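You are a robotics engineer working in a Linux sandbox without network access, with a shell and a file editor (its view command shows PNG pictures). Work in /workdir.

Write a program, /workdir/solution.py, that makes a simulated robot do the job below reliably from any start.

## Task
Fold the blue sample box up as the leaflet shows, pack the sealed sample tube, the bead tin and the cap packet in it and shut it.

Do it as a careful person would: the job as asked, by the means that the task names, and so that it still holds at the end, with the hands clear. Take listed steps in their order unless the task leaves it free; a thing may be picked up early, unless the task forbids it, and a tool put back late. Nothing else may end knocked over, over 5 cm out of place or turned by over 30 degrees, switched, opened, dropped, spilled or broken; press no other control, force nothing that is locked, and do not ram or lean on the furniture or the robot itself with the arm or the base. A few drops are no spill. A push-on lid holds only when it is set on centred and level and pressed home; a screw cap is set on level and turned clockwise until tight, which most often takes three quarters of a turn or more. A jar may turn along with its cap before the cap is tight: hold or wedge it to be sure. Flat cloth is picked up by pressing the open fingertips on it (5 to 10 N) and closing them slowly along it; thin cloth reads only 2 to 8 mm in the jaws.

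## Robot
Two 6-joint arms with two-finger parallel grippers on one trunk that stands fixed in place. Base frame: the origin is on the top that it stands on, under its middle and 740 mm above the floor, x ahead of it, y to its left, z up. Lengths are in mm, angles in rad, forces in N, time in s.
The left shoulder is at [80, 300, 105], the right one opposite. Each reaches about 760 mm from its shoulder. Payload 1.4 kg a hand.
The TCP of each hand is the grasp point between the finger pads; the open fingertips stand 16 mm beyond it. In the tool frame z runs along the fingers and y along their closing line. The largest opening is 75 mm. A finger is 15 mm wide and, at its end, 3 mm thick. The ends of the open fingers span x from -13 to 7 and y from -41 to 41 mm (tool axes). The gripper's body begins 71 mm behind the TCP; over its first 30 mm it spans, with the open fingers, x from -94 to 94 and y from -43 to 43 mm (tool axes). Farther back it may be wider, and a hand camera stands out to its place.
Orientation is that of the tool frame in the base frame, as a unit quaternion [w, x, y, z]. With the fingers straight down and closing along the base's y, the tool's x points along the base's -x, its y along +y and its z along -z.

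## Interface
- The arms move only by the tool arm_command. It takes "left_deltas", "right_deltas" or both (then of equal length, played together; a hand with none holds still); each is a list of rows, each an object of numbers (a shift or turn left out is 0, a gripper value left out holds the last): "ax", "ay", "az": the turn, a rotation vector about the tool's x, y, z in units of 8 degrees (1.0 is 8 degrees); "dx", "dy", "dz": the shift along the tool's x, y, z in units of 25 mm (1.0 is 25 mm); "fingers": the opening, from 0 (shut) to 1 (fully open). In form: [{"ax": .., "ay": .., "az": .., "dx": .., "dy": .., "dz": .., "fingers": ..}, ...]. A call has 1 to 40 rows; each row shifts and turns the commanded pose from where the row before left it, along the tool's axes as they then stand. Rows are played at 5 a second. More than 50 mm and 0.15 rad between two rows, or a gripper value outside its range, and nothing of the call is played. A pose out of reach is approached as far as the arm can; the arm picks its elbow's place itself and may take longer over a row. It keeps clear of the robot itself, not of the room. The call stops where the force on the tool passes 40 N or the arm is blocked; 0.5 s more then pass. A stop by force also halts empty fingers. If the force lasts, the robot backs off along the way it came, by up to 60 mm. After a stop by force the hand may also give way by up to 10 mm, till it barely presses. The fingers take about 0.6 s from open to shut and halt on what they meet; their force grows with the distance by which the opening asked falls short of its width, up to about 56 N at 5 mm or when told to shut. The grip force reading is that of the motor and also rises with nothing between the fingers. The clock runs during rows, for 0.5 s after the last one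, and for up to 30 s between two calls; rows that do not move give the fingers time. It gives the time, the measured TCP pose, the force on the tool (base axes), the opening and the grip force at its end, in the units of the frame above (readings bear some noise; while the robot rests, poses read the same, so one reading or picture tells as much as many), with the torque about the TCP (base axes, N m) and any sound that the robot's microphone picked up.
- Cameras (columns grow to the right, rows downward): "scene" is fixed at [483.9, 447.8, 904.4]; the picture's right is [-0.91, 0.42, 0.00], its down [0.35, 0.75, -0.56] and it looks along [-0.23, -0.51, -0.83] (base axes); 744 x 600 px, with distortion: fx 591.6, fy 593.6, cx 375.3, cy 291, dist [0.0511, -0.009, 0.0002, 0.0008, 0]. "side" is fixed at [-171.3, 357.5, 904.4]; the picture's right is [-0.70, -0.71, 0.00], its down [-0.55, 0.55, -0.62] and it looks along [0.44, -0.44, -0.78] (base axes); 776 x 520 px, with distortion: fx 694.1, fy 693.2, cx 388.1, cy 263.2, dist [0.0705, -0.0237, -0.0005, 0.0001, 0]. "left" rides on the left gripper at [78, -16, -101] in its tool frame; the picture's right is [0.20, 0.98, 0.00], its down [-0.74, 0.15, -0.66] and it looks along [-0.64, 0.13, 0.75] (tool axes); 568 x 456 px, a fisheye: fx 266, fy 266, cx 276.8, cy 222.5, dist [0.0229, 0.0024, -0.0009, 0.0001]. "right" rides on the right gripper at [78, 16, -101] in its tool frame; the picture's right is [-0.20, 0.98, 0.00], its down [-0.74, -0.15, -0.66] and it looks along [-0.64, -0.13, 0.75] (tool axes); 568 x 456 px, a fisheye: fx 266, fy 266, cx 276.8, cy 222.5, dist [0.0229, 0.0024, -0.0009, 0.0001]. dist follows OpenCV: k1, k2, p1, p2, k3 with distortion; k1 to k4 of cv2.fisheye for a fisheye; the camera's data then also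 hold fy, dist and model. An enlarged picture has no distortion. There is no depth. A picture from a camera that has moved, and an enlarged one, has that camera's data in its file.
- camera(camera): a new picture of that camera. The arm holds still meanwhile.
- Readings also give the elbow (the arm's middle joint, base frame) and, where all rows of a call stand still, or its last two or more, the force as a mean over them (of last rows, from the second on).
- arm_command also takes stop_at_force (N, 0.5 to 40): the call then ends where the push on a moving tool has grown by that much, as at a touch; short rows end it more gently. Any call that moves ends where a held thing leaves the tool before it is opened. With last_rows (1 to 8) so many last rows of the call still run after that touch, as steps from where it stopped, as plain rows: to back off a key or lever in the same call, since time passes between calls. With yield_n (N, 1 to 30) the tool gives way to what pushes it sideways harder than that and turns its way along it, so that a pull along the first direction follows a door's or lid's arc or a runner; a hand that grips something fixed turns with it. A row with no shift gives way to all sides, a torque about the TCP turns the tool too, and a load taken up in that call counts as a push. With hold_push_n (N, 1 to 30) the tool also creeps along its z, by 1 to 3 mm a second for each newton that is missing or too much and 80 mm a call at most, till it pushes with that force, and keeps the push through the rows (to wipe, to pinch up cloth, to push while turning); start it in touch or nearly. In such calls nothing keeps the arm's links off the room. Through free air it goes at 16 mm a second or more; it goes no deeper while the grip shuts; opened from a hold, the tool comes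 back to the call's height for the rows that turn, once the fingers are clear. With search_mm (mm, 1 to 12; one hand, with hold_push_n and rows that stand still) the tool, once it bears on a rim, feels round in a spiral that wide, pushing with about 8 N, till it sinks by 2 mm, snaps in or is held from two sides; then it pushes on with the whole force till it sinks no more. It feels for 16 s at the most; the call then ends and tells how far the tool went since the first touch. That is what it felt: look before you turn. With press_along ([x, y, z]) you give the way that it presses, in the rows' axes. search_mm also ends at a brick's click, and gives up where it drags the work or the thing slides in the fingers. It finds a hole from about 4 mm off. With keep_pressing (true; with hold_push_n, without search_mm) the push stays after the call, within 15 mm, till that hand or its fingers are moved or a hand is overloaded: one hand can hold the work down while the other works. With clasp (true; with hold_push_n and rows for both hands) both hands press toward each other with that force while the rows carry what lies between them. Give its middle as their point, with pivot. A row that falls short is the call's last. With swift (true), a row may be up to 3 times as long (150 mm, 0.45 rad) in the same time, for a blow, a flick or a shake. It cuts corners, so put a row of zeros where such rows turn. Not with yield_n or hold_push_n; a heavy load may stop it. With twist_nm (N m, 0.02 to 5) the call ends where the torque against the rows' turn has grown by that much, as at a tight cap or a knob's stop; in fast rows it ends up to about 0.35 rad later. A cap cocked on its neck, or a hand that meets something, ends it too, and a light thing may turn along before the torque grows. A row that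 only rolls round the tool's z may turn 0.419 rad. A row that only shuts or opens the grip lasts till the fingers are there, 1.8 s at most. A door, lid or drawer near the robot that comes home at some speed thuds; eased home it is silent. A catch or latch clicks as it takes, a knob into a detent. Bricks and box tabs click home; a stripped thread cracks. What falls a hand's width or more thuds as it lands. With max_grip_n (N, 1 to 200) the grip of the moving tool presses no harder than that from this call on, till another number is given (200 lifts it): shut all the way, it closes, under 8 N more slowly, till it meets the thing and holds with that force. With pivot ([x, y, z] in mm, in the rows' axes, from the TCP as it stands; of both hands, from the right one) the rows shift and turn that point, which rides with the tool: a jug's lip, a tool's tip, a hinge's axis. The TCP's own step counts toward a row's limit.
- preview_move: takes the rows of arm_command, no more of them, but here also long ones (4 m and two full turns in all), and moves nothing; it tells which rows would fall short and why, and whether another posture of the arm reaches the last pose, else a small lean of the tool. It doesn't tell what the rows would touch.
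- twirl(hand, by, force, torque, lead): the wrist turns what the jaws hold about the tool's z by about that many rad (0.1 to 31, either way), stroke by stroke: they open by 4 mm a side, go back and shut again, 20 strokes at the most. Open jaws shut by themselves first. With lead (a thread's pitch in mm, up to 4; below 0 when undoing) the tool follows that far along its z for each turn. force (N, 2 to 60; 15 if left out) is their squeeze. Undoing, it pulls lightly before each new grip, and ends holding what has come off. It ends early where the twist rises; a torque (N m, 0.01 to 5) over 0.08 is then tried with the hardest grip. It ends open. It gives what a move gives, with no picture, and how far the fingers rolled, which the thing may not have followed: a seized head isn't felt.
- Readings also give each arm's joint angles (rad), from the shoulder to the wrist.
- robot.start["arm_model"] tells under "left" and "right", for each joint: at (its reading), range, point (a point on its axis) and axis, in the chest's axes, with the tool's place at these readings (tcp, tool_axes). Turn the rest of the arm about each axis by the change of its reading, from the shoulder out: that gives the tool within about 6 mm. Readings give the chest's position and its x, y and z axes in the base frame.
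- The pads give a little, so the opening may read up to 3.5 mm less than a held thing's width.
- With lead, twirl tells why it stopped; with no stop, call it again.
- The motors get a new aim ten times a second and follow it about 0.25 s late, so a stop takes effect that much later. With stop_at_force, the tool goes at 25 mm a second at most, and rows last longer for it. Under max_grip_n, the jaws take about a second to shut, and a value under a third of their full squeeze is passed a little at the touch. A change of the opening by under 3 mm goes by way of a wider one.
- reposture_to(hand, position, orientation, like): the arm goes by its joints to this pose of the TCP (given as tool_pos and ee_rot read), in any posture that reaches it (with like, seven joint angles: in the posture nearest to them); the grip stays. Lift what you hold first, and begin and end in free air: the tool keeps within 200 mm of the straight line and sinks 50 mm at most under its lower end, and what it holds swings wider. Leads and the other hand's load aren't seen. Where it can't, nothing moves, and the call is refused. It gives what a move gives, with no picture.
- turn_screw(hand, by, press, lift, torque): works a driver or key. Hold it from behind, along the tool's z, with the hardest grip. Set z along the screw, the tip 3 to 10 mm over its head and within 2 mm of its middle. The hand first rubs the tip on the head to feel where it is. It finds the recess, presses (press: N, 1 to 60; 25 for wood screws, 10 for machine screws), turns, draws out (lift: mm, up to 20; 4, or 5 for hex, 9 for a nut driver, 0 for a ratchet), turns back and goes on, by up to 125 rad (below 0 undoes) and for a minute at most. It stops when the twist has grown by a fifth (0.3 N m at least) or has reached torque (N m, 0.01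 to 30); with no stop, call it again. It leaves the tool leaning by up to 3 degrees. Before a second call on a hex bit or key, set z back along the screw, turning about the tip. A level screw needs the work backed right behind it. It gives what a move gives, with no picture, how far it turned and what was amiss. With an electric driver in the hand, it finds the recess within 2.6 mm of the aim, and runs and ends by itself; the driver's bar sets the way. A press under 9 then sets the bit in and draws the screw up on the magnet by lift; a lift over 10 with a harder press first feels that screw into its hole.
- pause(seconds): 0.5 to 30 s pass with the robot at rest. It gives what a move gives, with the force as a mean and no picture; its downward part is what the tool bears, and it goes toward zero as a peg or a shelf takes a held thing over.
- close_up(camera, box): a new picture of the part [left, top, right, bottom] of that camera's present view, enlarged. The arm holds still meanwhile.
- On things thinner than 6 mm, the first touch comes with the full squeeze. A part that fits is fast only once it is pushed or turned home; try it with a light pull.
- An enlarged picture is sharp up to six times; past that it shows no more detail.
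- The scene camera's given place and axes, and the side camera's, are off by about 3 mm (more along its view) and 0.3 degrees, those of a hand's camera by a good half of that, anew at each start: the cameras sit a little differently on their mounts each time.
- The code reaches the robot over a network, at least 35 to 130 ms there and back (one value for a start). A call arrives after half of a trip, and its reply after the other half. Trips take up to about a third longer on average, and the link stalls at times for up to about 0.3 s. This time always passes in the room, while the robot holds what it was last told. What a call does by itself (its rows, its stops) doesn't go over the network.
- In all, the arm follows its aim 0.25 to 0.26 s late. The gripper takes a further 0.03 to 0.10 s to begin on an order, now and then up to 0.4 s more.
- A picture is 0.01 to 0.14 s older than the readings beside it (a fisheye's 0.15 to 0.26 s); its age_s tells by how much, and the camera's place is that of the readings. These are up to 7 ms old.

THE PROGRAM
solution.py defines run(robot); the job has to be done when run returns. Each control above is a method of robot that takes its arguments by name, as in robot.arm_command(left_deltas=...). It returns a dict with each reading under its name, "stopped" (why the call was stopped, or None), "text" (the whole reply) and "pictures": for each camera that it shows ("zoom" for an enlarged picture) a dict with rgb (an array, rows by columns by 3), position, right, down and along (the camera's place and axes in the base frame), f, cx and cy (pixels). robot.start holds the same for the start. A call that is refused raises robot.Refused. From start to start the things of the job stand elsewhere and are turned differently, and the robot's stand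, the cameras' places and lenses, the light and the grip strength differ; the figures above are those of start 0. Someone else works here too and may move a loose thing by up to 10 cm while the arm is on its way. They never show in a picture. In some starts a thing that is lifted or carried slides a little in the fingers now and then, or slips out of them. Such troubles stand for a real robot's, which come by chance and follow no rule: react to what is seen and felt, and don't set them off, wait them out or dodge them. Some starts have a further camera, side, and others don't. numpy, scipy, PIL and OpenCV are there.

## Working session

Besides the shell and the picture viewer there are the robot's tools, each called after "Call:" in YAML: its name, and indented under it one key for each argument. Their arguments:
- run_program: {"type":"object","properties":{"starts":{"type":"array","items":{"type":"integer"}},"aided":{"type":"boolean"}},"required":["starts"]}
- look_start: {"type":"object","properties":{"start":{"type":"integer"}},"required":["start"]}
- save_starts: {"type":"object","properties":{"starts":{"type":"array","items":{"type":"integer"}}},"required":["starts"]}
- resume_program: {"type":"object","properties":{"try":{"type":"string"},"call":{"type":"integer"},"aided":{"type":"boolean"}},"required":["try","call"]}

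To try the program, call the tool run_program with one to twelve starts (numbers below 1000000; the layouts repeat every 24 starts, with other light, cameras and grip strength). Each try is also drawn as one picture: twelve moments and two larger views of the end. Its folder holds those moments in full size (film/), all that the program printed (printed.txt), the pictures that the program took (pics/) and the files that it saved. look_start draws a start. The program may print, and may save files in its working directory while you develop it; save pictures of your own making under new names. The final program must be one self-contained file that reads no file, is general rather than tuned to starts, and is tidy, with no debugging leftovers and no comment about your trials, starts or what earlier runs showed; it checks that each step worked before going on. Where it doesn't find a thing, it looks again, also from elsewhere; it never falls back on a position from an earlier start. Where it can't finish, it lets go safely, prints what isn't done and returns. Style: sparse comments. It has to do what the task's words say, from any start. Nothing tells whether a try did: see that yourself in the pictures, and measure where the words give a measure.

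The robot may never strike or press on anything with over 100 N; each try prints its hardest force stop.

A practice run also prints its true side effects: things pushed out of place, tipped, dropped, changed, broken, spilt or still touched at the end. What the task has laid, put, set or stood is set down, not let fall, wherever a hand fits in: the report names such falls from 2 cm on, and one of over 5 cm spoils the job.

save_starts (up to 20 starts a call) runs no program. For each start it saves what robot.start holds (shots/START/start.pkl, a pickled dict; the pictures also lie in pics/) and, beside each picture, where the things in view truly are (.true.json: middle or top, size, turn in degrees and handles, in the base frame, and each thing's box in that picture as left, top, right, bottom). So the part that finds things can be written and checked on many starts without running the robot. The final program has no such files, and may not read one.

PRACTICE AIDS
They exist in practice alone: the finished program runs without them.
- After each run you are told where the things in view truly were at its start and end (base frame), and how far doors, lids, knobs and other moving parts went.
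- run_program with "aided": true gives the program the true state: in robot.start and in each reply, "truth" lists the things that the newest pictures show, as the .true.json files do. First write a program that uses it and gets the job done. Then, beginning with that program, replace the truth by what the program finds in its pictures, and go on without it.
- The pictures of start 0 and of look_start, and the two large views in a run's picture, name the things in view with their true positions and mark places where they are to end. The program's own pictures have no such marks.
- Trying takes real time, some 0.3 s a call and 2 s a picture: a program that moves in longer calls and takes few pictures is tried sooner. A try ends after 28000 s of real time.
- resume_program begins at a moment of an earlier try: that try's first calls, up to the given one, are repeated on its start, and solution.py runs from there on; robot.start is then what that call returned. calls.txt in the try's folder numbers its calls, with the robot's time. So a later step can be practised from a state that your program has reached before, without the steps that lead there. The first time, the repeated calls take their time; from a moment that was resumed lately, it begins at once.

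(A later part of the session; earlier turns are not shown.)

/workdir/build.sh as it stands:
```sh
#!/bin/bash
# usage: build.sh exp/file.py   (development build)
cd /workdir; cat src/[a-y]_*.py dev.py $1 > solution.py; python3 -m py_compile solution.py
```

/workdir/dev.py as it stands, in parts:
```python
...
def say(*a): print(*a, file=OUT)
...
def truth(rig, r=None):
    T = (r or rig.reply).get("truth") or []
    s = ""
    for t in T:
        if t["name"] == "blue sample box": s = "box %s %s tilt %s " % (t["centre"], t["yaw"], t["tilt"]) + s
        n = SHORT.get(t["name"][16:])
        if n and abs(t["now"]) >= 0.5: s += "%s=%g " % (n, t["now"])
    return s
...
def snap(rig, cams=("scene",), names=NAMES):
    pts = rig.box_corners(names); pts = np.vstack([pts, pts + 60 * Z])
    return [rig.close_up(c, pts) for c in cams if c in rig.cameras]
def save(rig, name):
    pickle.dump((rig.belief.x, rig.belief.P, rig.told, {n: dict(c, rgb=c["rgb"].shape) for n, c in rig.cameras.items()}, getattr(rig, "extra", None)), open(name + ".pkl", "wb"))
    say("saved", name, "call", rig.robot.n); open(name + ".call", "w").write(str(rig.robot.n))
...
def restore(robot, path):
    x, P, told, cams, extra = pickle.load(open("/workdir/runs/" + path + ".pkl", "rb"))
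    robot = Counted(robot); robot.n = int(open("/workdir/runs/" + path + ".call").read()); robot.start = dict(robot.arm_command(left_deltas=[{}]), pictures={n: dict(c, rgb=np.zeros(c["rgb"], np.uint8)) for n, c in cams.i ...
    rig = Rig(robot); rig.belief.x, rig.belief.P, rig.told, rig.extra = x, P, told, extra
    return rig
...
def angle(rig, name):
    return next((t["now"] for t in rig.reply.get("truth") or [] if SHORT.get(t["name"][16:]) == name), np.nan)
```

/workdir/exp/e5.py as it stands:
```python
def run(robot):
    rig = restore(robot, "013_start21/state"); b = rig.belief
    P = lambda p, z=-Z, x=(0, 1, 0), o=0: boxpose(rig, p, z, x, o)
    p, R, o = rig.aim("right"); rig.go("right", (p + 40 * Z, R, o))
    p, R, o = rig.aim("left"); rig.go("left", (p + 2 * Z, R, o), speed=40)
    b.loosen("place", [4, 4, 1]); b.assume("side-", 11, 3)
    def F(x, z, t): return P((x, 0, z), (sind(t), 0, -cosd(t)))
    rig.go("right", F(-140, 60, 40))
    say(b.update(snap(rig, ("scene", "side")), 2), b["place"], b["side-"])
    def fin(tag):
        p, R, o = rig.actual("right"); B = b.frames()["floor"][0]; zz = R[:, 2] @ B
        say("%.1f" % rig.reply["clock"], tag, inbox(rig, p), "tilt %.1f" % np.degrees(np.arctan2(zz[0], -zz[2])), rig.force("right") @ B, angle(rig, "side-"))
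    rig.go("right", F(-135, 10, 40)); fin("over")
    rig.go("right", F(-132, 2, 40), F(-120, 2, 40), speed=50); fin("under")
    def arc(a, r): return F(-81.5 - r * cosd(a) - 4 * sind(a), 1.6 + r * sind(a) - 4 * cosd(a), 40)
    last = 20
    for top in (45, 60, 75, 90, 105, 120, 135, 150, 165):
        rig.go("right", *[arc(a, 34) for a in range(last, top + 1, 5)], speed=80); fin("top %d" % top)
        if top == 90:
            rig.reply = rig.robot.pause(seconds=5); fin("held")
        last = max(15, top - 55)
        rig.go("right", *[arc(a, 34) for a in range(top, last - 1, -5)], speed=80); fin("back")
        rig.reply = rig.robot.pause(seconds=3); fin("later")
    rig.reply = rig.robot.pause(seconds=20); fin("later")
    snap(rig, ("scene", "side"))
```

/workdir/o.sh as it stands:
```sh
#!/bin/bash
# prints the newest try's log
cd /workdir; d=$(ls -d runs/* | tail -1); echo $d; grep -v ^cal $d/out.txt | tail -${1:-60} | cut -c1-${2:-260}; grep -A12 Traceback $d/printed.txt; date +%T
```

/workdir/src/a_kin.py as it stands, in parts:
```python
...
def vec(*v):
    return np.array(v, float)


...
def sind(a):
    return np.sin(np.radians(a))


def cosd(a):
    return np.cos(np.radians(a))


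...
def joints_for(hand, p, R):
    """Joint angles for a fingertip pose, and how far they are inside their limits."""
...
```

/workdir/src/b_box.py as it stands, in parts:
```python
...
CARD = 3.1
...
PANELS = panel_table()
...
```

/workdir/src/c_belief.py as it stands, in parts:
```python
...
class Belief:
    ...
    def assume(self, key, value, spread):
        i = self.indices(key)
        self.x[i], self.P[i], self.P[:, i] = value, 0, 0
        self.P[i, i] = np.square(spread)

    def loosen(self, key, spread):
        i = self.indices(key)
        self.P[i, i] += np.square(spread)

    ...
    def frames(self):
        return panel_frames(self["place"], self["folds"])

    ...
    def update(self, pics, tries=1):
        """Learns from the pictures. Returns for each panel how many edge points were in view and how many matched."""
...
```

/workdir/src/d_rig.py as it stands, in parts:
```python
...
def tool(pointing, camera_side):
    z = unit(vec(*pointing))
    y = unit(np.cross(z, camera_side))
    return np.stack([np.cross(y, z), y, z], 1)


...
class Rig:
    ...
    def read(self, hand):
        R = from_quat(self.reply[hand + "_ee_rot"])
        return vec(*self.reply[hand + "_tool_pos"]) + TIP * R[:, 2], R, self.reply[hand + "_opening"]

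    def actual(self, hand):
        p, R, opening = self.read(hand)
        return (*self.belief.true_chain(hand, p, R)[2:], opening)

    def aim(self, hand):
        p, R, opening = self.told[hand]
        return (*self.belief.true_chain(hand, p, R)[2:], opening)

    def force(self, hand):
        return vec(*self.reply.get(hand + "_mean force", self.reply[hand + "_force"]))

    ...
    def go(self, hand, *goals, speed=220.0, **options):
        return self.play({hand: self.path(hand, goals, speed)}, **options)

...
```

```bash
cd /workdir && ./o.sh 70 | sed 's/box \[.*tilt 0//'
```

```text
runs/014_start21
{'floor': array([47, 45]), 'front': array([22, 20]), 'rim': array([0, 0]), 'inner': array([67, 67]), 'back': array([39, 37]), 'lid': array([12,  8]), 'flap': array([52, 52]), 'side+': array([74, 74]), 'fore+': array([47, 47]), 'hind+': array([61, 51]), 'wing+'
78.8 over [-133.2    1.4   11. ] tilt 39.9 [1.  1.4 0.2] 11.4
80.0 under [-120.1    0.7    0.6] tilt 39.8 [-1.9  0.  -0.2] 11.5
81.8 top 45 [-115.6   -0.5   16.4] tilt 37.8 [-3.3  1.3 -2. ] 31.0
83.8 back [-120.2   -0.4    2.4] tilt 38.3 [-1.3  0.6  0.4] 14.1
87.3 later [-120.2   -0.4    2.4] tilt 38.3 [-1.5  0.7  0.5] 14.1
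89.9 top 60 [-112.1   -0.6   20.4] tilt 37.1 [-5.  -0.7 -1.7] 38.8
92.5 back [-119.9   -0.3    2.5] tilt 38.3 [-0.6  1.1  0.3] 15.0
96.1 later [-119.9   -0.3    2.6] tilt 38.3 [-1.7  0.3  0.9] 15.0
99.3 top 75 [-106.3   -0.    24.9] tilt 36.6 [-7.4  1.6  1.1] 50.5
102.3 back [-117.8    1.     7.2] tilt 38.6 [-0.9 -0.4  0.8] 24.1
105.9 later [-117.7    0.9    7. ] tilt 38.6 [-1.5 -0.3  0.8] 24.1
109.5 top 90 [-95.6  -0.3  28. ] tilt 37.0 [-5.6 -1.  -0.3] 65.6
115.0 held [-95.4  -0.1  27.8] tilt 37.0 [-5.5 -0.3  0.4] 65.7
118.0 back [-112.5    1.3   16.6] tilt 39.2 [-1.2  0.   0.5] 39.6
121.6 later [-112.5    1.3   16.6] tilt 39.2 [-0.7  0.1  0.5] 39.6
125.2 top 105 [-87.   -0.5  27.8] tilt 36.9 [-4.3 -1.   1.4] 81.4
128.2 back [-107.8   -0.    22.1] tilt 38.9 [ 0.6  0.7 -0.8] 49.3
131.8 later [-107.9   -0.1   22.1] tilt 38.9 [-0.   0.9 -0.9] 49.3
135.4 top 120 [-76.7  -0.1  27.4] tilt 37.5 [-4.3 -0.6  1.1] 104.1
138.4 back [-100.3    0.5   28.9] tilt 39.1 [-1.2 -0.6 -1.4] 63.3
141.9 later [-100.3    0.6   28.9] tilt 39.1 [-0.3  0.2  0. ] 63.2
145.5 top 135 [-65.2   0.4  24.5] tilt 38.6 [-4.  -1.1  0. ] 127.8
148.5 back [-91.8   0.6  33.8] tilt 39.6 [ 1.2  1.3 -0.2] 80.1
152.1 later [-91.8   0.5  33.8] tilt 39.6 [ 0.1  0.8 -0.2] 80.0
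155.7 top 150 [-58.6   0.9  21.7] tilt 38.8 [-9.4 -2.9  8.8] 139.8
158.7 back [-82.6   0.1  34. ] tilt 39.4 [0.3 0.9 0.8] 94.6
162.3 later [-82.8   0.1  34. ] tilt 39.4 [-0.2  0.5  0. ] 94.5
165.9 top 165 [-53.4   2.9  18.5] tilt 39.5 [-12.7  -3.   16.1] 146.8
168.9 back [-74.4   0.4  33.4] tilt 39.2 [-0.2  1.  -0.1] 108.3
172.4 later [-74.4   0.4  33.4] tilt 39.2 [-0.5  0.9 -0.2] 108.2
193.0 later [-74.5   0.4  33.4] tilt 39.3 [-0.6  0.5 -0. ] 108.1
12:52:15
```

```bash
cd /workdir && python3 - <<'EOF'
s=open('exp/e5.py').read()
i=s.index("    last = 20")
s=s[:i]+'''    last = 10
    for top, hold in ((70, 0), (70, 0), (70, 15), (110, 0), (123, 0), (135, 0), (135, 0), (135, 10)):
        rig.go("right", *[arc(a, 34) for a in range(last, top, 10)], arc(top, 34), speed=120); fin("top %d" % top)
        if hold:
            rig.reply = rig.robot.pause(seconds=hold); fin("held")
        rig.go("right", *[arc(a, 34) for a in range(top, last - 1, -10)], speed=120); fin("back")
        rig.reply = rig.robot.pause(seconds=2); fin("later")
    rig.reply = rig.robot.pause(seconds=20); fin("later")
    snap(rig, ("scene", "side"))
    save(rig, "state")
'''
s=s.replace('say(b.update(snap(rig, ("scene", "side")), 2), b["place"], b["side-"])','b.update(snap(rig, ("scene", "side")), 2); say(b["place"], b["side-"])')
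open('exp/e5.py','w').write(s)
EOF
./build.sh exp/e5.py
```

```text
(no output)
```

Call:
resume_program:
  try: "013_start21"
  call: 68
  aided: true

```text
start 21: the program ran to its end; ended at 191 s after 37 calls; force stops 0; side effects: sample box is still touched; picture: runs/015_start21/film.png
truly, at the start (base frame, mm): blue sample box middle [225.0, -154.0, 2.0], turned 123.0 degrees; sealed sample tube middle [193.0, 187.0, 21.0], turned 81.0 degrees; blue sample box inside top [224.0, -155.0, 3.0], turned 123.0 degrees; bead tin middle [281.0, 131.0, 18.0], turned 81.0 degrees; cap packet middle [294.0, 214.0, 18.0], turned 85.0 degrees; blue sample box left front ear middle [359.0, -191.0, 2.0], turned to -0.0 degrees (shut 90.0, open 0.0); blue sample box left side middle [281.0, -241.0, 2.0], turned to 0.0 degrees (shut 90.0, open 0.0); blue sample box left back ear middle [205.0, -290.0, 2.0], turned to 0.0 degrees (shut 90.0, open 0.0); sample board middle [243.0, 179.0, 7.0], turned 81.0 degrees; blue sample box front wall middle [301.0, -105.0, 2.0], turned to -0.0 degrees (shut 90.0, open 0.0); blue sample box wall top middle [322.0, -92.0, 2.0], turned to -0.0 degrees (shut 90.0, open 0.0); blue sample box inner wall middle [343.0, -78.0, 2.0], turned to 0.0 degrees (shut 90.0, open 0.0); blue sample box back wall middle [149.0, -204.0, 2.0], turned to -0.0 degrees (shut 90.0, open 0.0); blue sample box left lid wing middle [125.0, -330.0, 2.0], turned to 0.0 degrees (shut 90.0, open 0.0); blue sample box right front ear middle [247.0, -18.0, 2.0], turned to -0.0 degrees (shut 90.0, open 0.0); blue sample box lid middle [77.0, -250.0, 2.0], turned to 0.0 degrees (shut 90.0, open 0.0)
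truly, at the end (base frame, mm): blue sample box middle [224.0, -155.0, 2.0], turned 124.0 degrees; sealed sample tube middle [193.0, 187.0, 21.0], turned 81.0 degrees; blue sample box inside top [222.0, -156.0, 3.0], turned 124.0 degrees; bead tin middle [281.0, 131.0, 18.0], turned 81.0 degrees; cap packet middle [294.0, 214.0, 18.0], turned 85.0 degrees; blue sample box left side middle [272.0, -227.0, 23.0], turned to 75.7 degrees (shut 90.0, open 0.0); blue sample box right side middle [167.0, -69.0, 2.0], turned to 0.9 degrees (shut 90.0, open 0.0); blue sample box right front ear middle [244.0, -18.0, 2.0], turned to 0.1 degrees (shut 90.0, open 0.0); blue sample box front wall middle [299.0, -105.0, 2.0], turned to 0.1 degrees (shut 90.0, open 0.0); blue sample box left back ear middle [197.0, -277.0, 22.0], turned to 0.1 degrees (shut 90.0, open 0.0); blue sample box left front ear middle [349.0, -176.0, 22.0], turned to 0.1 degrees (shut 90.0, open 0.0); blue sample box wall top middle [320.0, -91.0, 2.0], turned to -0.0 degrees (shut 90.0, open 0.0); blue sample box right back ear middle [92.0, -119.0, 2.0], turned to 0.1 degrees (shut 90.0, open 0.0); blue sample box back wall middle [148.0, -205.0, 2.0], turned to 0.0 degrees (shut 90.0, open 0.0); blue sample box inner wall middle [341.0, -77.0, 2.0], turned to -0.0 degrees (shut 90.0, open 0.0); blue sample box left lid wing middle [126.0, -332.0, 2.0], turned to -0.0 degrees (shut 90.0, open 0.0)
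truly, parts that move: blue sample box left front ear turns from 90 (shut) to 0 (open) degrees: -0 at the start, -0 to 0.1 on the way, 0.1 at the end; blue sample box left side turns from 90 (shut) to 0 (open) degrees: 0 at the start, 0 to 128 on the way, 75.7 at the end; blue sample box left back ear turns from 90 (shut) to 0 (open) degrees: 0 at the start, 0 to 0.1 on the way, 0.1 at the end; blue sample box front wall turns from 90 (shut) to 0 (open) degrees: -0 at the start, -0 to 0.1 on the way, 0.1 at the end; blue sample box wall top turns from 90 (shut) to 0 (open) degrees: -0 at the start, -0 to -0 on the way, -0 at the end; blue sample box inner wall turns from 90 (shut) to 0 (open) degrees: 0 at the start, 0 to 0 on the way, -0 at the end; blue sample box back wall turns from 90 (shut) to 0 (open) degrees: -0 at the start, -0 to 0.1 on the way, 0 at the end; blue sample box left lid wing turns from 90 (shut) to 0 (open) degrees: 0 at the start, 0 to 0 on the way, -0 at the end
```

```bash
cd /workdir && ./o.sh 70 | sed 's/box \[.*tilt 0//'
```

```text
runs/015_start21
[ 223.7 -149.2  123.1] 10.78914790519101
78.8 over [-134.4    0.3   11.1] tilt 39.8 [0.4 0.7 0.4] 11.4
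80.0 under [-120.4   -0.1    0.6] tilt 39.9 [-2.7  0.6 -0.1] 11.4
82.0 top 70 [-108.8   -1.6   24.6] tilt 36.8 [-5.2  1.  -0.8] 45.8
84.0 back [-117.5   -0.8    2.8] tilt 39.3 [-0.   0.5  0.3] 20.3
86.5 later [-117.5   -0.8    2.8] tilt 39.3 [-0.9 -0.1  0.5] 20.3
88.5 top 70 [-105.1   -1.7   25.1] tilt 37.6 [-4.5 -0.3 -0.1] 51.8
90.5 back [-115.9    0.4    2.4] tilt 39.8 [ 0.5 -0.2  0.5] 23.5
93.1 later [-115.9    0.4    2.4] tilt 39.8 [ 0.  -0.2  0.2] 23.5
95.0 top 70 [-104.4   -1.4   25.7] tilt 37.9 [-4.2 -0.5 -1.7] 53.5
110.6 held [-103.6   -1.7   26.1] tilt 37.9 [-4.3  0.1 -0.2] 54.8
112.6 back [-114.7    0.2    3.3] tilt 39.8 [1.6 0.8 0.4] 30.3
115.2 later [-115.    -0.2    3.2] tilt 39.8 [0.5 0.4 0.1] 30.3
118.0 top 110 [-86.3  -2.6  26.6] tilt 36.9 [-6.   0.9  0.7] 82.7
120.8 back [-115.7   -0.3    4.2] tilt 40.1 [-0.3  0.2 -0.5] 40.3
123.3 later [-115.7   -0.3    4.2] tilt 40.1 [-0.1 -0.1  0.4] 40.3
126.7 top 123 [-76.3  -1.8  24.9] tilt 37.1 [-4.9 -0.2 -0.6] 105.7
129.7 back [-113.2   -0.6    6. ] tilt 40.3 [-0.2  0.6  0.3] 52.4
132.3 later [-113.2   -0.6    6. ] tilt 40.3 [-0.1 -0.2  0.2] 52.4
135.7 top 135 [-66.9  -0.1  25.4] tilt 38.2 [-3.6 -0.   0.8] 123.9
138.9 back [-113.5   -0.6    8.7] tilt 40.1 [ 0.2 -0.   0.4] 62.5
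141.4 later [-113.5   -0.6    8.7] tilt 40.1 [0.4 0.2 0.3] 62.5
144.8 top 135 [-64.1  -0.2  26.5] tilt 39.1 [-3.7 -0.4  2.4] 127.6
148.1 back [-114.4   -0.4    9.3] tilt 40.1 [-0.4 -0.2  0.1] 66.7
150.6 later [-114.4   -0.4    9.3] tilt 40.1 [0.5 0.3 0. ] 66.7
154.0 top 135 [-64.6  -0.4  26.6] tilt 38.9 [-3.3 -2.5  1.6] 127.3
164.6 held [-64.3  -0.3  26.4] tilt 39.0 [-3.4  0.   0.9] 128.0
167.8 back [-114.1   -0.3    8.5] tilt 40.1 [-0.5 -0.2  0.2] 75.8
170.4 later [-114.    -0.2    8.4] tilt 40.1 [ 0.2 -0.2  0.3] 75.8
190.9 later [-114.     0.1    8.1] tilt 40.1 [ 0.2 -0.   0.2] 75.7
saved state call 105
12:57:34
```

```bash
cd /workdir && python3 - <<'EOF'
s=open('exp/e5.py').read()
i=s.index("    last = 10")
s=s[:i]+'''    last = 10
    for top, hold in ((113, 0), (110, 1), (108, 1), (106, 2), (104, 4)):
        rig.go("right", *[arc(a, 34) for a in range(last, top, 10)], arc(top, 34), speed=120); fin("top %d" % top)
        t0 = time.time()
        for k in range(hold):
            rig.reply = rig.robot.pause(seconds=30); fin("held")
        say("real", time.time() - t0)
        rig.go("right", *[arc(a, 34) for a in range(top, last - 1, -10)], speed=120); fin("back")
'''
open('exp/e5.py','w').write(s)
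EOF
./build.sh exp/e5.py
```

```text
(no output)
```

Call:
resume_program:
  try: "013_start21"
  call: 68
  aided: true

```text
start 21: the program ran to its end; ended at 352 s after 26 calls; force stops 0; side effects: sample box is still touched; picture: runs/016_start21/film.png
truly, at the start (base frame, mm): blue sample box middle [225.0, -154.0, 2.0], turned 123.0 degrees; sealed sample tube middle [193.0, 187.0, 21.0], turned 81.0 degrees; blue sample box inside top [224.0, -155.0, 3.0], turned 123.0 degrees; bead tin middle [281.0, 131.0, 18.0], turned 81.0 degrees; cap packet middle [294.0, 214.0, 18.0], turned 85.0 degrees; blue sample box left front ear middle [359.0, -191.0, 2.0], turned to -0.0 degrees (shut 90.0, open 0.0); blue sample box left side middle [281.0, -241.0, 2.0], turned to 0.0 degrees (shut 90.0, open 0.0); blue sample box left back ear middle [205.0, -290.0, 2.0], turned to 0.0 degrees (shut 90.0, open 0.0); sample board middle [243.0, 179.0, 7.0], turned 81.0 degrees; blue sample box front wall middle [301.0, -105.0, 2.0], turned to -0.0 degrees (shut 90.0, open 0.0); blue sample box wall top middle [322.0, -92.0, 2.0], turned to -0.0 degrees (shut 90.0, open 0.0); blue sample box inner wall middle [343.0, -78.0, 2.0], turned to 0.0 degrees (shut 90.0, open 0.0); blue sample box back wall middle [149.0, -204.0, 2.0], turned to -0.0 degrees (shut 90.0, open 0.0); blue sample box left lid wing middle [125.0, -330.0, 2.0], turned to 0.0 degrees (shut 90.0, open 0.0); blue sample box right front ear middle [247.0, -18.0, 2.0], turned to -0.0 degrees (shut 90.0, open 0.0); blue sample box lid middle [77.0, -250.0, 2.0], turned to 0.0 degrees (shut 90.0, open 0.0)
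truly, at the end (base frame, mm): blue sample box middle [209.0, -136.0, 2.0], turned 124.0 degrees; sealed sample tube middle [193.0, 187.0, 21.0], turned 81.0 degrees; blue sample box inside top [207.0, -137.0, 3.0], turned 124.0 degrees; bead tin middle [281.0, 131.0, 18.0], turned 81.0 degrees; cap packet middle [294.0, 214.0, 18.0], turned 85.0 degrees; blue sample box left side middle [266.0, -220.0, 10.0], turned to 21.6 degrees (shut 90.0, open 0.0); blue sample box right side middle [151.0, -50.0, 2.0], turned to 1.0 degrees (shut 90.0, open 0.0); blue sample box front wall middle [284.0, -85.0, 2.0], turned to 0.1 degrees (shut 90.0, open 0.0); blue sample box wall top middle [305.0, -71.0, 2.0], turned to -0.0 degrees (shut 90.0, open 0.0); blue sample box right front ear middle [228.0, 2.0, 2.0], turned to 0.1 degrees (shut 90.0, open 0.0); blue sample box left back ear middle [191.0, -270.0, 9.0], turned to 0.1 degrees (shut 90.0, open 0.0); blue sample box left front ear middle [343.0, -168.0, 9.0], turned to 0.0 degrees (shut 90.0, open 0.0); blue sample box back wall middle [134.0, -186.0, 2.0], turned to 0.0 degrees (shut 90.0, open 0.0); blue sample box inner wall middle [325.0, -57.0, 2.0], turned to -0.0 degrees (shut 90.0, open 0.0); blue sample box right back ear middle [77.0, -101.0, 2.0], turned to 0.0 degrees (shut 90.0, open 0.0); blue sample box left lid wing middle [112.0, -313.0, 2.0], turned to -0.0 degrees (shut 90.0, open 0.0)
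truly, parts that move: blue sample box left front ear turns from 90 (shut) to 0 (open) degrees: -0 at the start, -0 to 0.1 on the way, 0 at the end; blue sample box left side turns from 90 (shut) to 0 (open) degrees: 0 at the start, 0 to 48.6 on the way, 21.6 at the end; blue sample box left back ear turns from 90 (shut) to 0 (open) degrees: 0 at the start, 0 to 0.1 on the way, 0.1 at the end; blue sample box front wall turns from 90 (shut) to 0 (open) degrees: -0 at the start, -0 to 0.2 on the way, 0.1 at the end; blue sample box wall top turns from 90 (shut) to 0 (open) degrees: -0 at the start, -0 to -0 on the way, -0 at the end; blue sample box inner wall turns from 90 (shut) to 0 (open) degrees: 0 at the start, 0 to 0 on the way, -0 at the end; blue sample box back wall turns from 90 (shut) to 0 (open) degrees: -0 at the start, -0 to 0.1 on the way, 0 at the end; blue sample box left lid wing turns from 90 (shut) to 0 (open) degrees: 0 at the start, 0 to 0 on the way, -0 at the end
```

```bash
cd /workdir && ./o.sh 70 | sed 's/box \[.*tilt 0//'
```

```text
runs/016_start21
[ 223.7 -149.1  123.1] 10.847328440625246
78.9 over [-134.6    0.5   10.8] tilt 39.7 [ 0.  -0.1 -0.6] 11.4
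80.1 under [-120.4   -0.     0.6] tilt 39.9 [-0.9 -1.4 -1.4] 11.4
83.1 top 113 [-83.3  -2.   26.3] tilt 36.7 [-4.3 -0.  -0.2] 48.6
real 2.1457672119140625e-06
85.9 back [-114.    -0.4    6.5] tilt 40.0 [1.8 1.5 0.5] 21.8
88.7 top 110 [-73.1   0.7  35. ] tilt 40.1 [-1.5 -0.8 -0.9] 21.8
119.3 held [-72.7   0.9  35.1] tilt 40.1 [-0.4 -0.2 -0.1] 21.8
real 32.7276611328125
122.1 back [-114.    -0.7    4.4] tilt 40.0 [-1.2 -0.9  1. ] 21.8
124.8 top 108 [-74.6   1.6  35.8] tilt 40.2 [-0.8  0.9 -0.3] 21.8
155.4 held [-74.3   1.6  35.9] tilt 40.2 [-0.3 -0.3 -0.1] 21.8
real 43.03587460517883
158.0 back [-114.    -0.6    9.1] tilt 40.0 [ 0.9 -0.4  0. ] 21.8
161.0 top 106 [-75.8   0.4  35.1] tilt 40.0 [-0.6 -0.5 -0.8] 21.8
191.6 held [-75.6   0.5  35.2] tilt 40.0 [-0.4 -0.3 -0.1] 21.8
222.1 held [-75.5   0.4  35.3] tilt 40.0 [-0.2 -0.   0. ] 21.7
real 94.8578622341156
224.7 back [-113.9   -0.5    8.5] tilt 40.0 [-0.2 -0.6  0.1] 21.7
227.5 top 104 [-77.2   0.1  35.9] tilt 40.0 [-0.6 -1.1  0. ] 21.7
258.1 held [-76.9   0.2  36. ] tilt 40.0 [-0.4 -0.2 -0.1] 21.7
288.7 held [-76.8   0.1  36.2] tilt 40.0 [-0.1 -0.  -0. ] 21.7
319.3 held [-76.8   0.1  36.3] tilt 40.0 [-0.1  0.   0. ] 21.6
349.8 held [-76.7   0.   36.3] tilt 40.0 [-0.  0.  0.] 21.6
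real 189.6404092311859
352.4 back [-113.4   -0.4    6.5] tilt 40.1 [ 0.2  1.  -0.5] 21.6
13:17:11
```

```bash
cd /workdir && echo 25 > runs/009_start21/state.call && cat > exp/e6.py <<'EOF'
class Crease:
    def __init__(self, rig, name, at, flip=1):
        R, t = rig.belief.frames()[PANELS[name][0]]
        _, pivot, axis, _ = PANELS[name]
        self.o = R @ vec(*pivot, CARD / 2) + t + at * (R @ axis)
        self.o[2] = 0
        self.h = R @ axis
        self.u = np.cross(self.h, Z)
        self.flip = flip
    def pose(self, u, z, t, o, which):
        y = cosd(t) * self.u + sind(t) * Z
        return self.o + u * self.u + z * Z - which * y * o / 2, tool(sind(t) * self.u - cosd(t) * Z, self.flip * self.h), o
    def report(self, rig, hand, tag, name):
        p, R, o = rig.actual(hand); y = R[:, 1] * np.sign(R[:, 1] @ self.u)
        f = lambda q: vec(q @ self.u, q[2])
        say("%.1f" % rig.reply["clock"], tag, "B", f(p - y * o / 2 - self.o), "A", f(p + y * o / 2 - self.o), "t %.1f" % np.degrees(np.arcsin(y[2])), "F", f(rig.force(hand)), "o", o, "grip", rig.reply[hand + "_finger_force"], truth(rig), rig.reply["stopped"] or "", "reach" in rig.reply["text"] or "")

def run(robot):
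    rig = restore(robot, "009_start21/state"); b = rig.belief; H = "right"; name = "side-"
    c = Crease(rig, name, 0); L = 42.3
    if (c.h @ (c.o - vec(60, -300, 0))) * c.flip < 0: c.flip = -1
    c.flip *= -1
    for fl in (1, -1):
        c.flip = fl; say(fl, joints_for(H, *c.pose(0, 5, 0, 0, 0)[:2]))
    c.flip = max((1, -1), key=lambda fl: joints_for(H, c.o, tool(-Z, fl * c.h))[1] - abs(joints_for(H, c.o, tool(-Z, fl * c.h))[0][5]))
    rep = lambda tag: c.report(rig, H, tag, name)
    rig.go(H, c.pose(26, 60, 3, 74, 1), c.pose(26, 12, 3, 74, 1)); rep("over")
    rig.go(H, c.pose(26, -2, 3.5, 74, 1), speed=40); rep("down")
    shut = lambda pose: (pose[0], pose[1], 0)
    rig.go(H, c.pose(26, -2, 3.5, 68, 1), speed=20, max_grip_n=12); rep("close")
    rig.go(H, *[shut(c.pose(26, -2, 3.5, 68, 1))] * 5, max_grip_n=12); rep("grip")
    for a in (3, 6, 10, 15, 20, 30, 40, 50, 60):
        du, dz = 26 + L * cosd(a), L * sind(a) - 3
        rig.go(H, shut(c.pose(26, -3, -np.degrees(np.arctan2(dz, du)), np.hypot(du, dz), 1)), speed=40); rep("a %d" % a)
    snap(rig, ("scene",), ["side-"])
    p, R, o = rig.actual(H)
    rig.go(H, (p + 3 * Z, R, o), (p + 3 * Z, R, 74), (p + 50 * Z, R, 74)); rep("off")
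    save(rig, "state")
EOF
./build.sh exp/e6.py
```

```text
(no output)
```

Call:
resume_program:
  try: "009_start21"
  call: 25
  aided: true

```text
start 21: the program ran to its end; ended at 52 s after 16 calls; force stops 0; side effects: none; picture: runs/017_start21/film.png
truly, at the start (base frame, mm): blue sample box middle [225.0, -154.0, 2.0], turned 123.0 degrees; sealed sample tube middle [193.0, 187.0, 21.0], turned 81.0 degrees; blue sample box inside top [224.0, -155.0, 3.0], turned 123.0 degrees; bead tin middle [281.0, 131.0, 18.0], turned 81.0 degrees; cap packet middle [294.0, 214.0, 18.0], turned 85.0 degrees; blue sample box left front ear middle [359.0, -191.0, 2.0], turned to -0.0 degrees (shut 90.0, open 0.0); blue sample box left side middle [281.0, -241.0, 2.0], turned to 0.0 degrees (shut 90.0, open 0.0); blue sample box left back ear middle [205.0, -290.0, 2.0], turned to 0.0 degrees (shut 90.0, open 0.0); sample board middle [243.0, 179.0, 7.0], turned 81.0 degrees; blue sample box front wall middle [301.0, -105.0, 2.0], turned to -0.0 degrees (shut 90.0, open 0.0); blue sample box wall top middle [322.0, -92.0, 2.0], turned to -0.0 degrees (shut 90.0, open 0.0); blue sample box inner wall middle [343.0, -78.0, 2.0], turned to 0.0 degrees (shut 90.0, open 0.0); blue sample box back wall middle [149.0, -204.0, 2.0], turned to -0.0 degrees (shut 90.0, open 0.0); blue sample box left lid wing middle [125.0, -330.0, 2.0], turned to 0.0 degrees (shut 90.0, open 0.0); blue sample box right front ear middle [247.0, -18.0, 2.0], turned to -0.0 degrees (shut 90.0, open 0.0); blue sample box lid middle [77.0, -250.0, 2.0], turned to 0.0 degrees (shut 90.0, open 0.0)
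truly, at the end (base frame, mm): blue sample box middle [230.0, -163.0, 2.0], turned 122.0 degrees; sealed sample tube middle [193.0, 187.0, 21.0], turned 81.0 degrees; blue sample box inside top [228.0, -164.0, 3.0], turned 122.0 degrees; bead tin middle [281.0, 131.0, 18.0], turned 81.0 degrees; cap packet middle [294.0, 214.0, 18.0], turned 85.0 degrees; blue sample box left side middle [284.0, -251.0, 2.0], turned to 0.2 degrees (shut 90.0, open 0.0); blue sample box left back ear middle [207.0, -298.0, 2.0], turned to 0.2 degrees (shut 90.0, open 0.0); blue sample box left front ear middle [363.0, -201.0, 2.0], turned to 0.0 degrees (shut 90.0, open 0.0); blue sample box front wall middle [307.0, -115.0, 2.0], turned to 0.0 degrees (shut 90.0, open 0.0); blue sample box back wall middle [152.0, -211.0, 2.0], turned to 0.0 degrees (shut 90.0, open 0.0); blue sample box wall top middle [328.0, -102.0, 2.0], turned to -0.0 degrees (shut 90.0, open 0.0); blue sample box inner wall middle [349.0, -89.0, 2.0], turned to -0.0 degrees (shut 90.0, open 0.0); blue sample box right side middle [175.0, -75.0, 2.0], turned to 0.1 degrees (shut 90.0, open 0.0); blue sample box left lid wing middle [127.0, -336.0, 2.0], turned to 0.0 degrees (shut 90.0, open 0.0); blue sample box right back ear middle [99.0, -123.0, 2.0], turned to 0.6 degrees (shut 90.0, open 0.0); blue sample box lid middle [80.0, -256.0, 2.0], turned to -0.0 degrees (shut 90.0, open 0.0)
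truly, parts that move: blue sample box left front ear turns from 90 (shut) to 0 (open) degrees: -0 at the start, -0 to -0 on the way, 0 at the end; blue sample box left side turns from 90 (shut) to 0 (open) degrees: 0 at the start, 0 to 6.8 on the way, 0.2 at the end; blue sample box left back ear turns from 90 (shut) to 0 (open) degrees: 0 at the start, 0 to 0.2 on the way, 0.2 at the end; blue sample box front wall turns from 90 (shut) to 0 (open) degrees: -0 at the start, -0 to -0 on the way, 0 at the end; blue sample box wall top turns from 90 (shut) to 0 (open) degrees: -0 at the start, -0 to -0 on the way, -0 at the end; blue sample box inner wall turns from 90 (shut) to 0 (open) degrees: 0 at the start, 0 to 0 on the way, -0 at the end; blue sample box back wall turns from 90 (shut) to 0 (open) degrees: -0 at the start, -0 to 0.1 on the way, 0 at the end; blue sample box left lid wing turns from 90 (shut) to 0 (open) degrees: 0 at the start, 0 to 0 on the way, 0 at the end
```

```bash
cd /workdir && ./o.sh 70 | sed 's/tilt 0//'
```

```text
runs/017_start21
1 (array([ 0.4,  0.1,  2.2,  0.9, -0. , -0.2]), np.float64(0.643083097608135))
-1 (array([ 0.3, -0.3,  2.5,  0.9, -0. ,  2.9]), np.float64(-0.8188057999323091))
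32.5 over B [-49.6   9.7] A [25.3 13.2] t 2.7 F [0.2 0.6] o 75.0 grip 0.1 box [225.0, -154.0, 2.0] 123.0    
33.5 down B [-49.3  -1.1] A [25.1  2.9] t 3.0 F [ 3.7 20.9] o 74.5 grip 0.1 box [225.0, -154.0, 2.0] 123.0    
34.8 close B [-46.9  -0.9] A [22.   1.9] t 2.3 F [-2.  16.7] o 69.0 grip 3.8 box [225.0, -155.0, 2.0] 123.0    
41.1 grip B [-43.5  -1.4] A [18.9  1.4] t 2.6 F [-2.1 18.9] o 62.5 grip 9.1 box [226.0, -157.0, 2.0] 123.0    
42.0 a 3 B [-43.1   1.8] A [19.4  1.6] t -0.1 F [-3.1 19.6] o 62.5 grip 8.3 box [226.0, -157.0, 2.0] 123.0  side-=4   
42.7 a 6 B [-42.8   4.1] A [19.4  1.9] t -2.1 F [-5.7 19.7] o 62.2 grip 8.1 box [226.0, -157.0, 2.0] 123.0  side-=6.8   
44.3 a 10 B [-33.9   5.6] A [16.5  2.1] t -4.0 F [-0.  17.2] o 50.5 grip 0.1 box [226.0, -157.0, 2.0] 123.0  hind+=0.7   
45.2 a 15 B [-22.1   6.4] A [12.9  2.7] t -5.9 F [ 2.7 10.9] o 35.2 grip 0.0 box [228.0, -159.0, 2.0] 122.0  hind+=0.7   
46.0 a 20 B [-15.6   6.7] A [9.4 2.9] t -8.7 F [4.  3.6] o 25.2 grip 0.0 box [229.0, -161.0, 1.0] 122.0  hind+=0.6   
47.0 a 30 B [-10.7   7.2] A [0.1 4.2] t -15.9 F [0.4 0.8] o 11.2 grip 0.1 box [232.0, -165.0, 2.0] 122.0  hind+=0.6   
48.0 a 40 B [-3.4  8.7] A [-3.4  8.7] t -22.6 F [-0.8 -0.7] o 0.0 grip 3.4 box [232.0, -165.0, 2.0] 122.0  hind+=0.6   
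49.0 a 50 B [-0.7 11.4] A [-0.7 11.4] t -28.8 F [-1.6 -0.9] o 0.0 grip 3.7 box [232.0, -165.0, 2.0] 122.0  hind+=0.6   
50.0 a 60 B [ 3.1 12.6] A [ 3.1 12.6] t -35.3 F [0.4 0.4] o 0.0 grip 3.9 box [232.0, -165.0, 2.0] 122.0  hind+=0.6   
52.0 off B [-27.3  83.4] A [32.7 40.1] t -35.9 F [ 0.4 -0.5] o 74.0 grip 0.0 box [230.0, -163.0, 2.0] 122.0  hind+=0.6   
saved state call 41
13:20:52
```

```bash
cd /workdir && python3 - <<'EOF'
s=open('exp/e6.py').read()
i=s.index("def run")
open('dev.py','a').write(s[:i])
open('exp/e6.py','w').write('''
def run(robot):
    rig = restore(robot, "009_start21/state"); b = rig.belief; H = "right"; name = "side-"
    c = Crease(rig, name, 0); L = 42.3
    rep = lambda tag: c.report(rig, H, tag, name)
    rig.go(H, c.pose(26, 60, 3, 74, 1), c.pose(26, 12, 3, 74, 1)); rep("over")
    rig.go(H, c.pose(26, -3, 3.5, 74, 1), speed=40); rep("down")
    rig.go(H, c.pose(22, -4, 2.5, 60, 1), speed=20); rep("close")
    for a in (3, 6, 10, 15, 20, 30, 40, 50):
        uA = 20 - a / 6
        du, dz = uA + L * cosd(a), L * sind(a) - 3
        rig.go(H, c.pose(uA, -5, -np.degrees(np.arctan2(dz, du)), np.hypot(du, dz) - 5, 1), speed=40); rep("a %d" % a)
        if a > 6 and angle(rig, name) < 2: break
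    snap(rig, ("scene",), ["side-"])
    p, R, o = rig.actual(H)
    rig.go(H, (p + 2 * Z, R, o), (p + 2 * Z, R, 74), (p + 50 * Z, R, 74)); rep("off")
    save(rig, "state")
''')
EOF
./build.sh exp/e6.py
```

```text
(no output)
```

Call:
resume_program:
  try: "009_start21"
  call: 25
  aided: true

```text
start 21: the program ran to its end; ended at 46 s after 14 calls; force stops 0; side effects: none; picture: runs/018_start21/film.png
truly, at the start (base frame, mm): blue sample box middle [225.0, -154.0, 2.0], turned 123.0 degrees; sealed sample tube middle [193.0, 187.0, 21.0], turned 81.0 degrees; blue sample box inside top [224.0, -155.0, 3.0], turned 123.0 degrees; bead tin middle [281.0, 131.0, 18.0], turned 81.0 degrees; cap packet middle [294.0, 214.0, 18.0], turned 85.0 degrees; blue sample box left front ear middle [359.0, -191.0, 2.0], turned to -0.0 degrees (shut 90.0, open 0.0); blue sample box left side middle [281.0, -241.0, 2.0], turned to 0.0 degrees (shut 90.0, open 0.0); blue sample box left back ear middle [205.0, -290.0, 2.0], turned to 0.0 degrees (shut 90.0, open 0.0); sample board middle [243.0, 179.0, 7.0], turned 81.0 degrees; blue sample box front wall middle [301.0, -105.0, 2.0], turned to -0.0 degrees (shut 90.0, open 0.0); blue sample box wall top middle [322.0, -92.0, 2.0], turned to -0.0 degrees (shut 90.0, open 0.0); blue sample box inner wall middle [343.0, -78.0, 2.0], turned to 0.0 degrees (shut 90.0, open 0.0); blue sample box back wall middle [149.0, -204.0, 2.0], turned to -0.0 degrees (shut 90.0, open 0.0); blue sample box left lid wing middle [125.0, -330.0, 2.0], turned to 0.0 degrees (shut 90.0, open 0.0); blue sample box right front ear middle [247.0, -18.0, 2.0], turned to -0.0 degrees (shut 90.0, open 0.0); blue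 sample box lid middle [77.0, -250.0, 2.0], turned to 0.0 degrees (shut 90.0, open 0.0)
truly, at the end (base frame, mm): blue sample box middle [225.0, -158.0, 2.0], turned 123.0 degrees; sealed sample tube middle [193.0, 187.0, 21.0], turned 81.0 degrees; blue sample box inside top [224.0, -159.0, 3.0], turned 123.0 degrees; bead tin middle [281.0, 131.0, 18.0], turned 81.0 degrees; cap packet middle [294.0, 214.0, 18.0], turned 85.0 degrees; blue sample box left side middle [281.0, -244.0, 3.0], turned to 4.4 degrees (shut 90.0, open 0.0); blue sample box left back ear middle [205.0, -293.0, 3.0], turned to 0.4 degrees (shut 90.0, open 0.0); blue sample box left front ear middle [359.0, -194.0, 3.0], turned to 0.0 degrees (shut 90.0, open 0.0); blue sample box front wall middle [301.0, -108.0, 2.0], turned to 0.3 degrees (shut 90.0, open 0.0); blue sample box back wall middle [149.0, -207.0, 2.0], turned to 0.0 degrees (shut 90.0, open 0.0); blue sample box wall top middle [322.0, -95.0, 2.0], turned to 0.0 degrees (shut 90.0, open 0.0); blue sample box inner wall middle [343.0, -81.0, 2.0], turned to -0.0 degrees (shut 90.0, open 0.0); blue sample box left lid wing middle [126.0, -333.0, 2.0], turned to 0.0 degrees (shut 90.0, open 0.0); blue sample box right side middle [169.0, -71.0, 2.0], turned to 0.1 degrees (shut 90.0, open 0.0); blue sample box lid middle [77.0, -254.0, 2.0], turned to -0.0 degrees (shut 90.0, open 0.0); sample board middle [243.0, 179.0, 7.0], turned 81.0 degrees
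truly, parts that move: blue sample box left front ear turns from 90 (shut) to 0 (open) degrees: -0 at the start, -0 to -0 on the way, 0 at the end; blue sample box left side turns from 90 (shut) to 0 (open) degrees: 0 at the start, 0 to 21 on the way, 4.4 at the end; blue sample box left back ear turns from 90 (shut) to 0 (open) degrees: 0 at the start, 0 to 0.5 on the way, 0.4 at the end; blue sample box front wall turns from 90 (shut) to 0 (open) degrees: -0 at the start, -0 to 0.3 on the way, 0.3 at the end; blue sample box wall top turns from 90 (shut) to 0 (open) degrees: -0 at the start, -0 to -0 on the way, 0 at the end; blue sample box inner wall turns from 90 (shut) to 0 (open) degrees: 0 at the start, 0 to 0 on the way, -0 at the end; blue sample box back wall turns from 90 (shut) to 0 (open) degrees: -0 at the start, -0 to 0.3 on the way, 0 at the end; blue sample box left lid wing turns from 90 (shut) to 0 (open) degrees: 0 at the start, 0 to 0 on the way, 0 at the end
```

```bash
cd /workdir && ./o.sh 70 | sed 's/tilt 0//'
```

```text
runs/018_start21
32.5 over B [-49.6   9.7] A [25.3 13.2] t 2.7 F [0.2 0.6] o 75.0 grip 0.1 box [225.0, -154.0, 2.0] 123.0    
33.5 down B [-49.5  -1.1] A [24.9  2.7] t 2.9 F [ 3.8 21. ] o 74.5 grip 0.1 box [225.0, -154.0, 2.0] 123.0    
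34.3 close B [-43.1  -0.9] A [19.2  1.1] t 1.8 F [-4.3 21. ] o 62.4 grip 15.4 box [227.0, -157.0, 2.0] 123.0  side-=1 hind-=0.5   
35.6 a 3 B [-41.4   0.1] A [16.6  0.3] t 0.2 F [-4.8 22.5] o 58.0 grip 9.8 box [226.0, -156.0, 2.0] 123.0  side-=3.9   
36.3 a 6 B [-41.5   2.9] A [16.4  0.8] t -2.0 F [-4.2 22.6] o 58.0 grip 9.1 box [226.0, -156.0, 2.0] 123.0  side-=7   
37.6 a 10 B [-41.2   6.4] A [16.4  1.6] t -4.8 F [-3.3 23.6] o 57.8 grip 14.8 box [225.0, -156.0, 2.0] 123.0  side-=10.9   
38.9 a 15 B [-40.4   9.9] A [15.1  1.7] t -8.4 F [-2.2 22. ] o 56.1 grip 13.6 box [225.0, -156.0, 2.0] 123.0  side-=15.6   
39.7 a 20 B [-40.1  13.8] A [14.2  1.9] t -12.3 F [-1.3 23.1] o 55.6 grip 10.4 box [225.0, -156.0, 2.0] 123.0  side-=21   
41.4 a 30 B [-35.2  19.2] A [10.6  2. ] t -20.5 F [ 3.8 22.6] o 48.9 grip 0.0 box [225.0, -155.0, 2.0] 123.0  side-=4.4   
43.3 a 40 B [-31.1  25.6] A [9.5 2.7] t -29.3 F [ 5.5 20.6] o 46.6 grip 0.0 box [225.0, -156.0, 2.0] 123.0  side-=4.4   
44.4 a 50 B [-26.2  31.2] A [7.7 3.8] t -38.9 F [ 6.5 15.9] o 43.6 grip 0.2 box [226.0, -158.0, 2.0] 123.0  side-=4.4   
46.1 off B [-40.3  91.1] A [16.5 44.4] t -39.4 F [-0.3 -0.5] o 73.6 grip 0.0 box [225.0, -158.0, 2.0] 123.0  side-=4.4   
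saved state call 39
13:22:32
```

```bash
cd /workdir && cat > exp/e6.py <<'EOF'
def lift(rig, H, c, name, L, top):
    rep = lambda tag: c.report(rig, H, tag, name)
    u0 = 74 - 6 - L
    rig.go(H, c.pose(u0, 40, 3, 74, 1), c.pose(u0, 12, 3, 74, 1))
    rig.go(H, c.pose(u0, -4, 3.5, 74, 1), speed=60); rep("down")
    goals = [c.pose(u0 - 4, -5, 2.5, 60, 1)]
    for a in np.arange(2, top + 1, 3):
        uA = u0 - 6 - a / 5
        du, dz = uA + L * cosd(a), L * sind(a) - 3
        goals.append(c.pose(uA, -6, -np.degrees(np.arctan2(dz, du)), np.hypot(du, dz) - 6, 1))
    rig.go(H, *goals, speed=40); rep("top")
    p, R, o = rig.aim(H)
    rig.go(H, (p + 12 * Z, R, o), (p + 14 * Z, R, 74), (p + 40 * Z, R, 74)); rep("off")

def relocate(rig, name):
    b = rig.belief
    T = [t for t in rig.reply["truth"] if t["name"] == "blue sample box"][0]
    b.loosen("place", [5, 5, 1.5]); b.assume(name, angle(rig, name), 3)
    n = b.update(snap(rig, ("scene",)), 2); say("seen", sum(n.values()), b["place"], b[name], T["centre"], T["yaw"])

def run(robot):
    rig = restore(robot, "018_start21/state"); b = rig.belief; H = "right"; name = "side-"; L = 42.3
    relocate(rig, name); c = Crease(rig, name, 0)
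    lift(rig, H, c, name, L, 44)
    relocate(rig, name); c = Crease(rig, name, 0)
    rep = lambda tag: c.report(rig, H, tag, name)
    t = 35
    rig.go(H, c.pose(-50, 30, t, 60, -1), c.pose(-46, 2, t, 60, -1)); rep("beside")
    rig.go(H, c.pose(-28, 2, t, 50, -1), speed=60); rep("under")
    rig.go(H, c.pose(-18, 3, t, 25, -1), speed=30); rep("in")
    rig.go(H, c.pose(-8, 4, t - 10, 8, -1), speed=30); rep("in")
    def held(a, r=7): return c.pose(-r * cosd(a), CARD / 2 + r * sind(a), 90 - a, 0, 0)
    rig.go(H, held(75), held(75), held(75), speed=30); rep("pinched")
    save(rig, "state")
    for top, hold in ((95, 0), (95, 15), (95, 30)):
        rig.go(H, held(top)); rep("top")
        if hold: rig.reply = rig.robot.pause(seconds=hold); rep("held")
        p, R, o = held(75)
        rig.go(H, (p, R, 0), (p + 3 * Z, R, 60), (p + 3 * Z, R, 60), (p + 3 * Z, R, 60), (p + 3 * Z, R, 60)); rep("free")
        rig.go(H, held(75), held(75), held(75), held(75), held(75), speed=30); rep("pinched")
    snap(rig, ("scene",), ["side-"])
EOF
./build.sh exp/e6.py
```

```text
(no output)
```

Call:
resume_program:
  try: "018_start21"
  call: 39
  aided: true

```text
start 21: the program ran to its end; ended at 120 s after 24 calls; force stops 1, the hardest at 40 N; side effects: none; picture: runs/019_start21/film.png
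truly, at the start (base frame, mm): blue sample box middle [225.0, -154.0, 2.0], turned 123.0 degrees; sealed sample tube middle [193.0, 187.0, 21.0], turned 81.0 degrees; blue sample box inside top [224.0, -155.0, 3.0], turned 123.0 degrees; bead tin middle [281.0, 131.0, 18.0], turned 81.0 degrees; cap packet middle [294.0, 214.0, 18.0], turned 85.0 degrees; blue sample box left front ear middle [359.0, -191.0, 2.0], turned to -0.0 degrees (shut 90.0, open 0.0); blue sample box left side middle [281.0, -241.0, 2.0], turned to 0.0 degrees (shut 90.0, open 0.0); blue sample box left back ear middle [205.0, -290.0, 2.0], turned to 0.0 degrees (shut 90.0, open 0.0); sample board middle [243.0, 179.0, 7.0], turned 81.0 degrees; blue sample box front wall middle [301.0, -105.0, 2.0], turned to -0.0 degrees (shut 90.0, open 0.0); blue sample box wall top middle [322.0, -92.0, 2.0], turned to -0.0 degrees (shut 90.0, open 0.0); blue sample box inner wall middle [343.0, -78.0, 2.0], turned to 0.0 degrees (shut 90.0, open 0.0); blue sample box back wall middle [149.0, -204.0, 2.0], turned to -0.0 degrees (shut 90.0, open 0.0); blue sample box left lid wing middle [125.0, -330.0, 2.0], turned to 0.0 degrees (shut 90.0, open 0.0); blue sample box right front ear middle [247.0, -18.0, 2.0], turned to -0.0 degrees (shut 90.0, open 0.0); blue sample box lid middle [77.0, -250.0, 2.0], turned to 0.0 degrees (shut 90.0, open 0.0)
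truly, at the end (base frame, mm): blue sample box middle [195.0, -122.0, 2.0], turned 126.0 degrees; sealed sample tube middle [193.0, 187.0, 21.0], turned 81.0 degrees; blue sample box inside top [193.0, -123.0, 3.0], turned 126.0 degrees; bead tin middle [281.0, 131.0, 18.0], turned 81.0 degrees; cap packet middle [294.0, 214.0, 18.0], turned 85.0 degrees; blue sample box left side middle [256.0, -205.0, 3.0], turned to 4.5 degrees (shut 90.0, open 0.0); blue sample box left back ear middle [183.0, -258.0, 3.0], turned to 0.4 degrees (shut 90.0, open 0.0); blue sample box left front ear middle [330.0, -150.0, 3.0], turned to -0.0 degrees (shut 90.0, open 0.0); blue sample box back wall middle [121.0, -176.0, 2.0], turned to -0.0 degrees (shut 90.0, open 0.0); blue sample box front wall middle [268.0, -68.0, 2.0], turned to 0.2 degrees (shut 90.0, open 0.0); blue sample box wall top middle [288.0, -53.0, 2.0], turned to 0.0 degrees (shut 90.0, open 0.0); blue sample box left lid wing middle [106.0, -303.0, 2.0], turned to 0.3 degrees (shut 90.0, open 0.0); blue sample box inner wall middle [307.0, -39.0, 2.0], turned to -0.0 degrees (shut 90.0, open 0.0); sample board middle [243.0, 179.0, 7.0], turned 81.0 degrees; blue sample box lid middle [53.0, -226.0, 2.0], turned to 0.0 degrees (shut 90.0, open 0.0); blue sample box right side middle [133.0, -39.0, 2.0], turned to 0.1 degrees (shut 90.0, open 0.0)
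truly, parts that move: blue sample box left front ear turns from 90 (shut) to 0 (open) degrees: -0 at the start, -0 to -0 on the way, -0 at the end; blue sample box left side turns from 90 (shut) to 0 (open) degrees: 0 at the start, 0 to 21 on the way, 4.5 at the end; blue sample box left back ear turns from 90 (shut) to 0 (open) degrees: 0 at the start, 0 to 0.5 on the way, 0.4 at the end; blue sample box front wall turns from 90 (shut) to 0 (open) degrees: -0 at the start, -0 to 0.3 on the way, 0.2 at the end; blue sample box wall top turns from 90 (shut) to 0 (open) degrees: -0 at the start, -0 to -0 on the way, 0 at the end; blue sample box inner wall turns from 90 (shut) to 0 (open) degrees: 0 at the start, 0 to 0 on the way, -0 at the end; blue sample box back wall turns from 90 (shut) to 0 (open) degrees: -0 at the start, -0 to 0.3 on the way, -0 at the end; blue sample box left lid wing turns from 90 (shut) to 0 (open) degrees: 0 at the start, 0 to 0.3 on the way, 0.3 at the end
```

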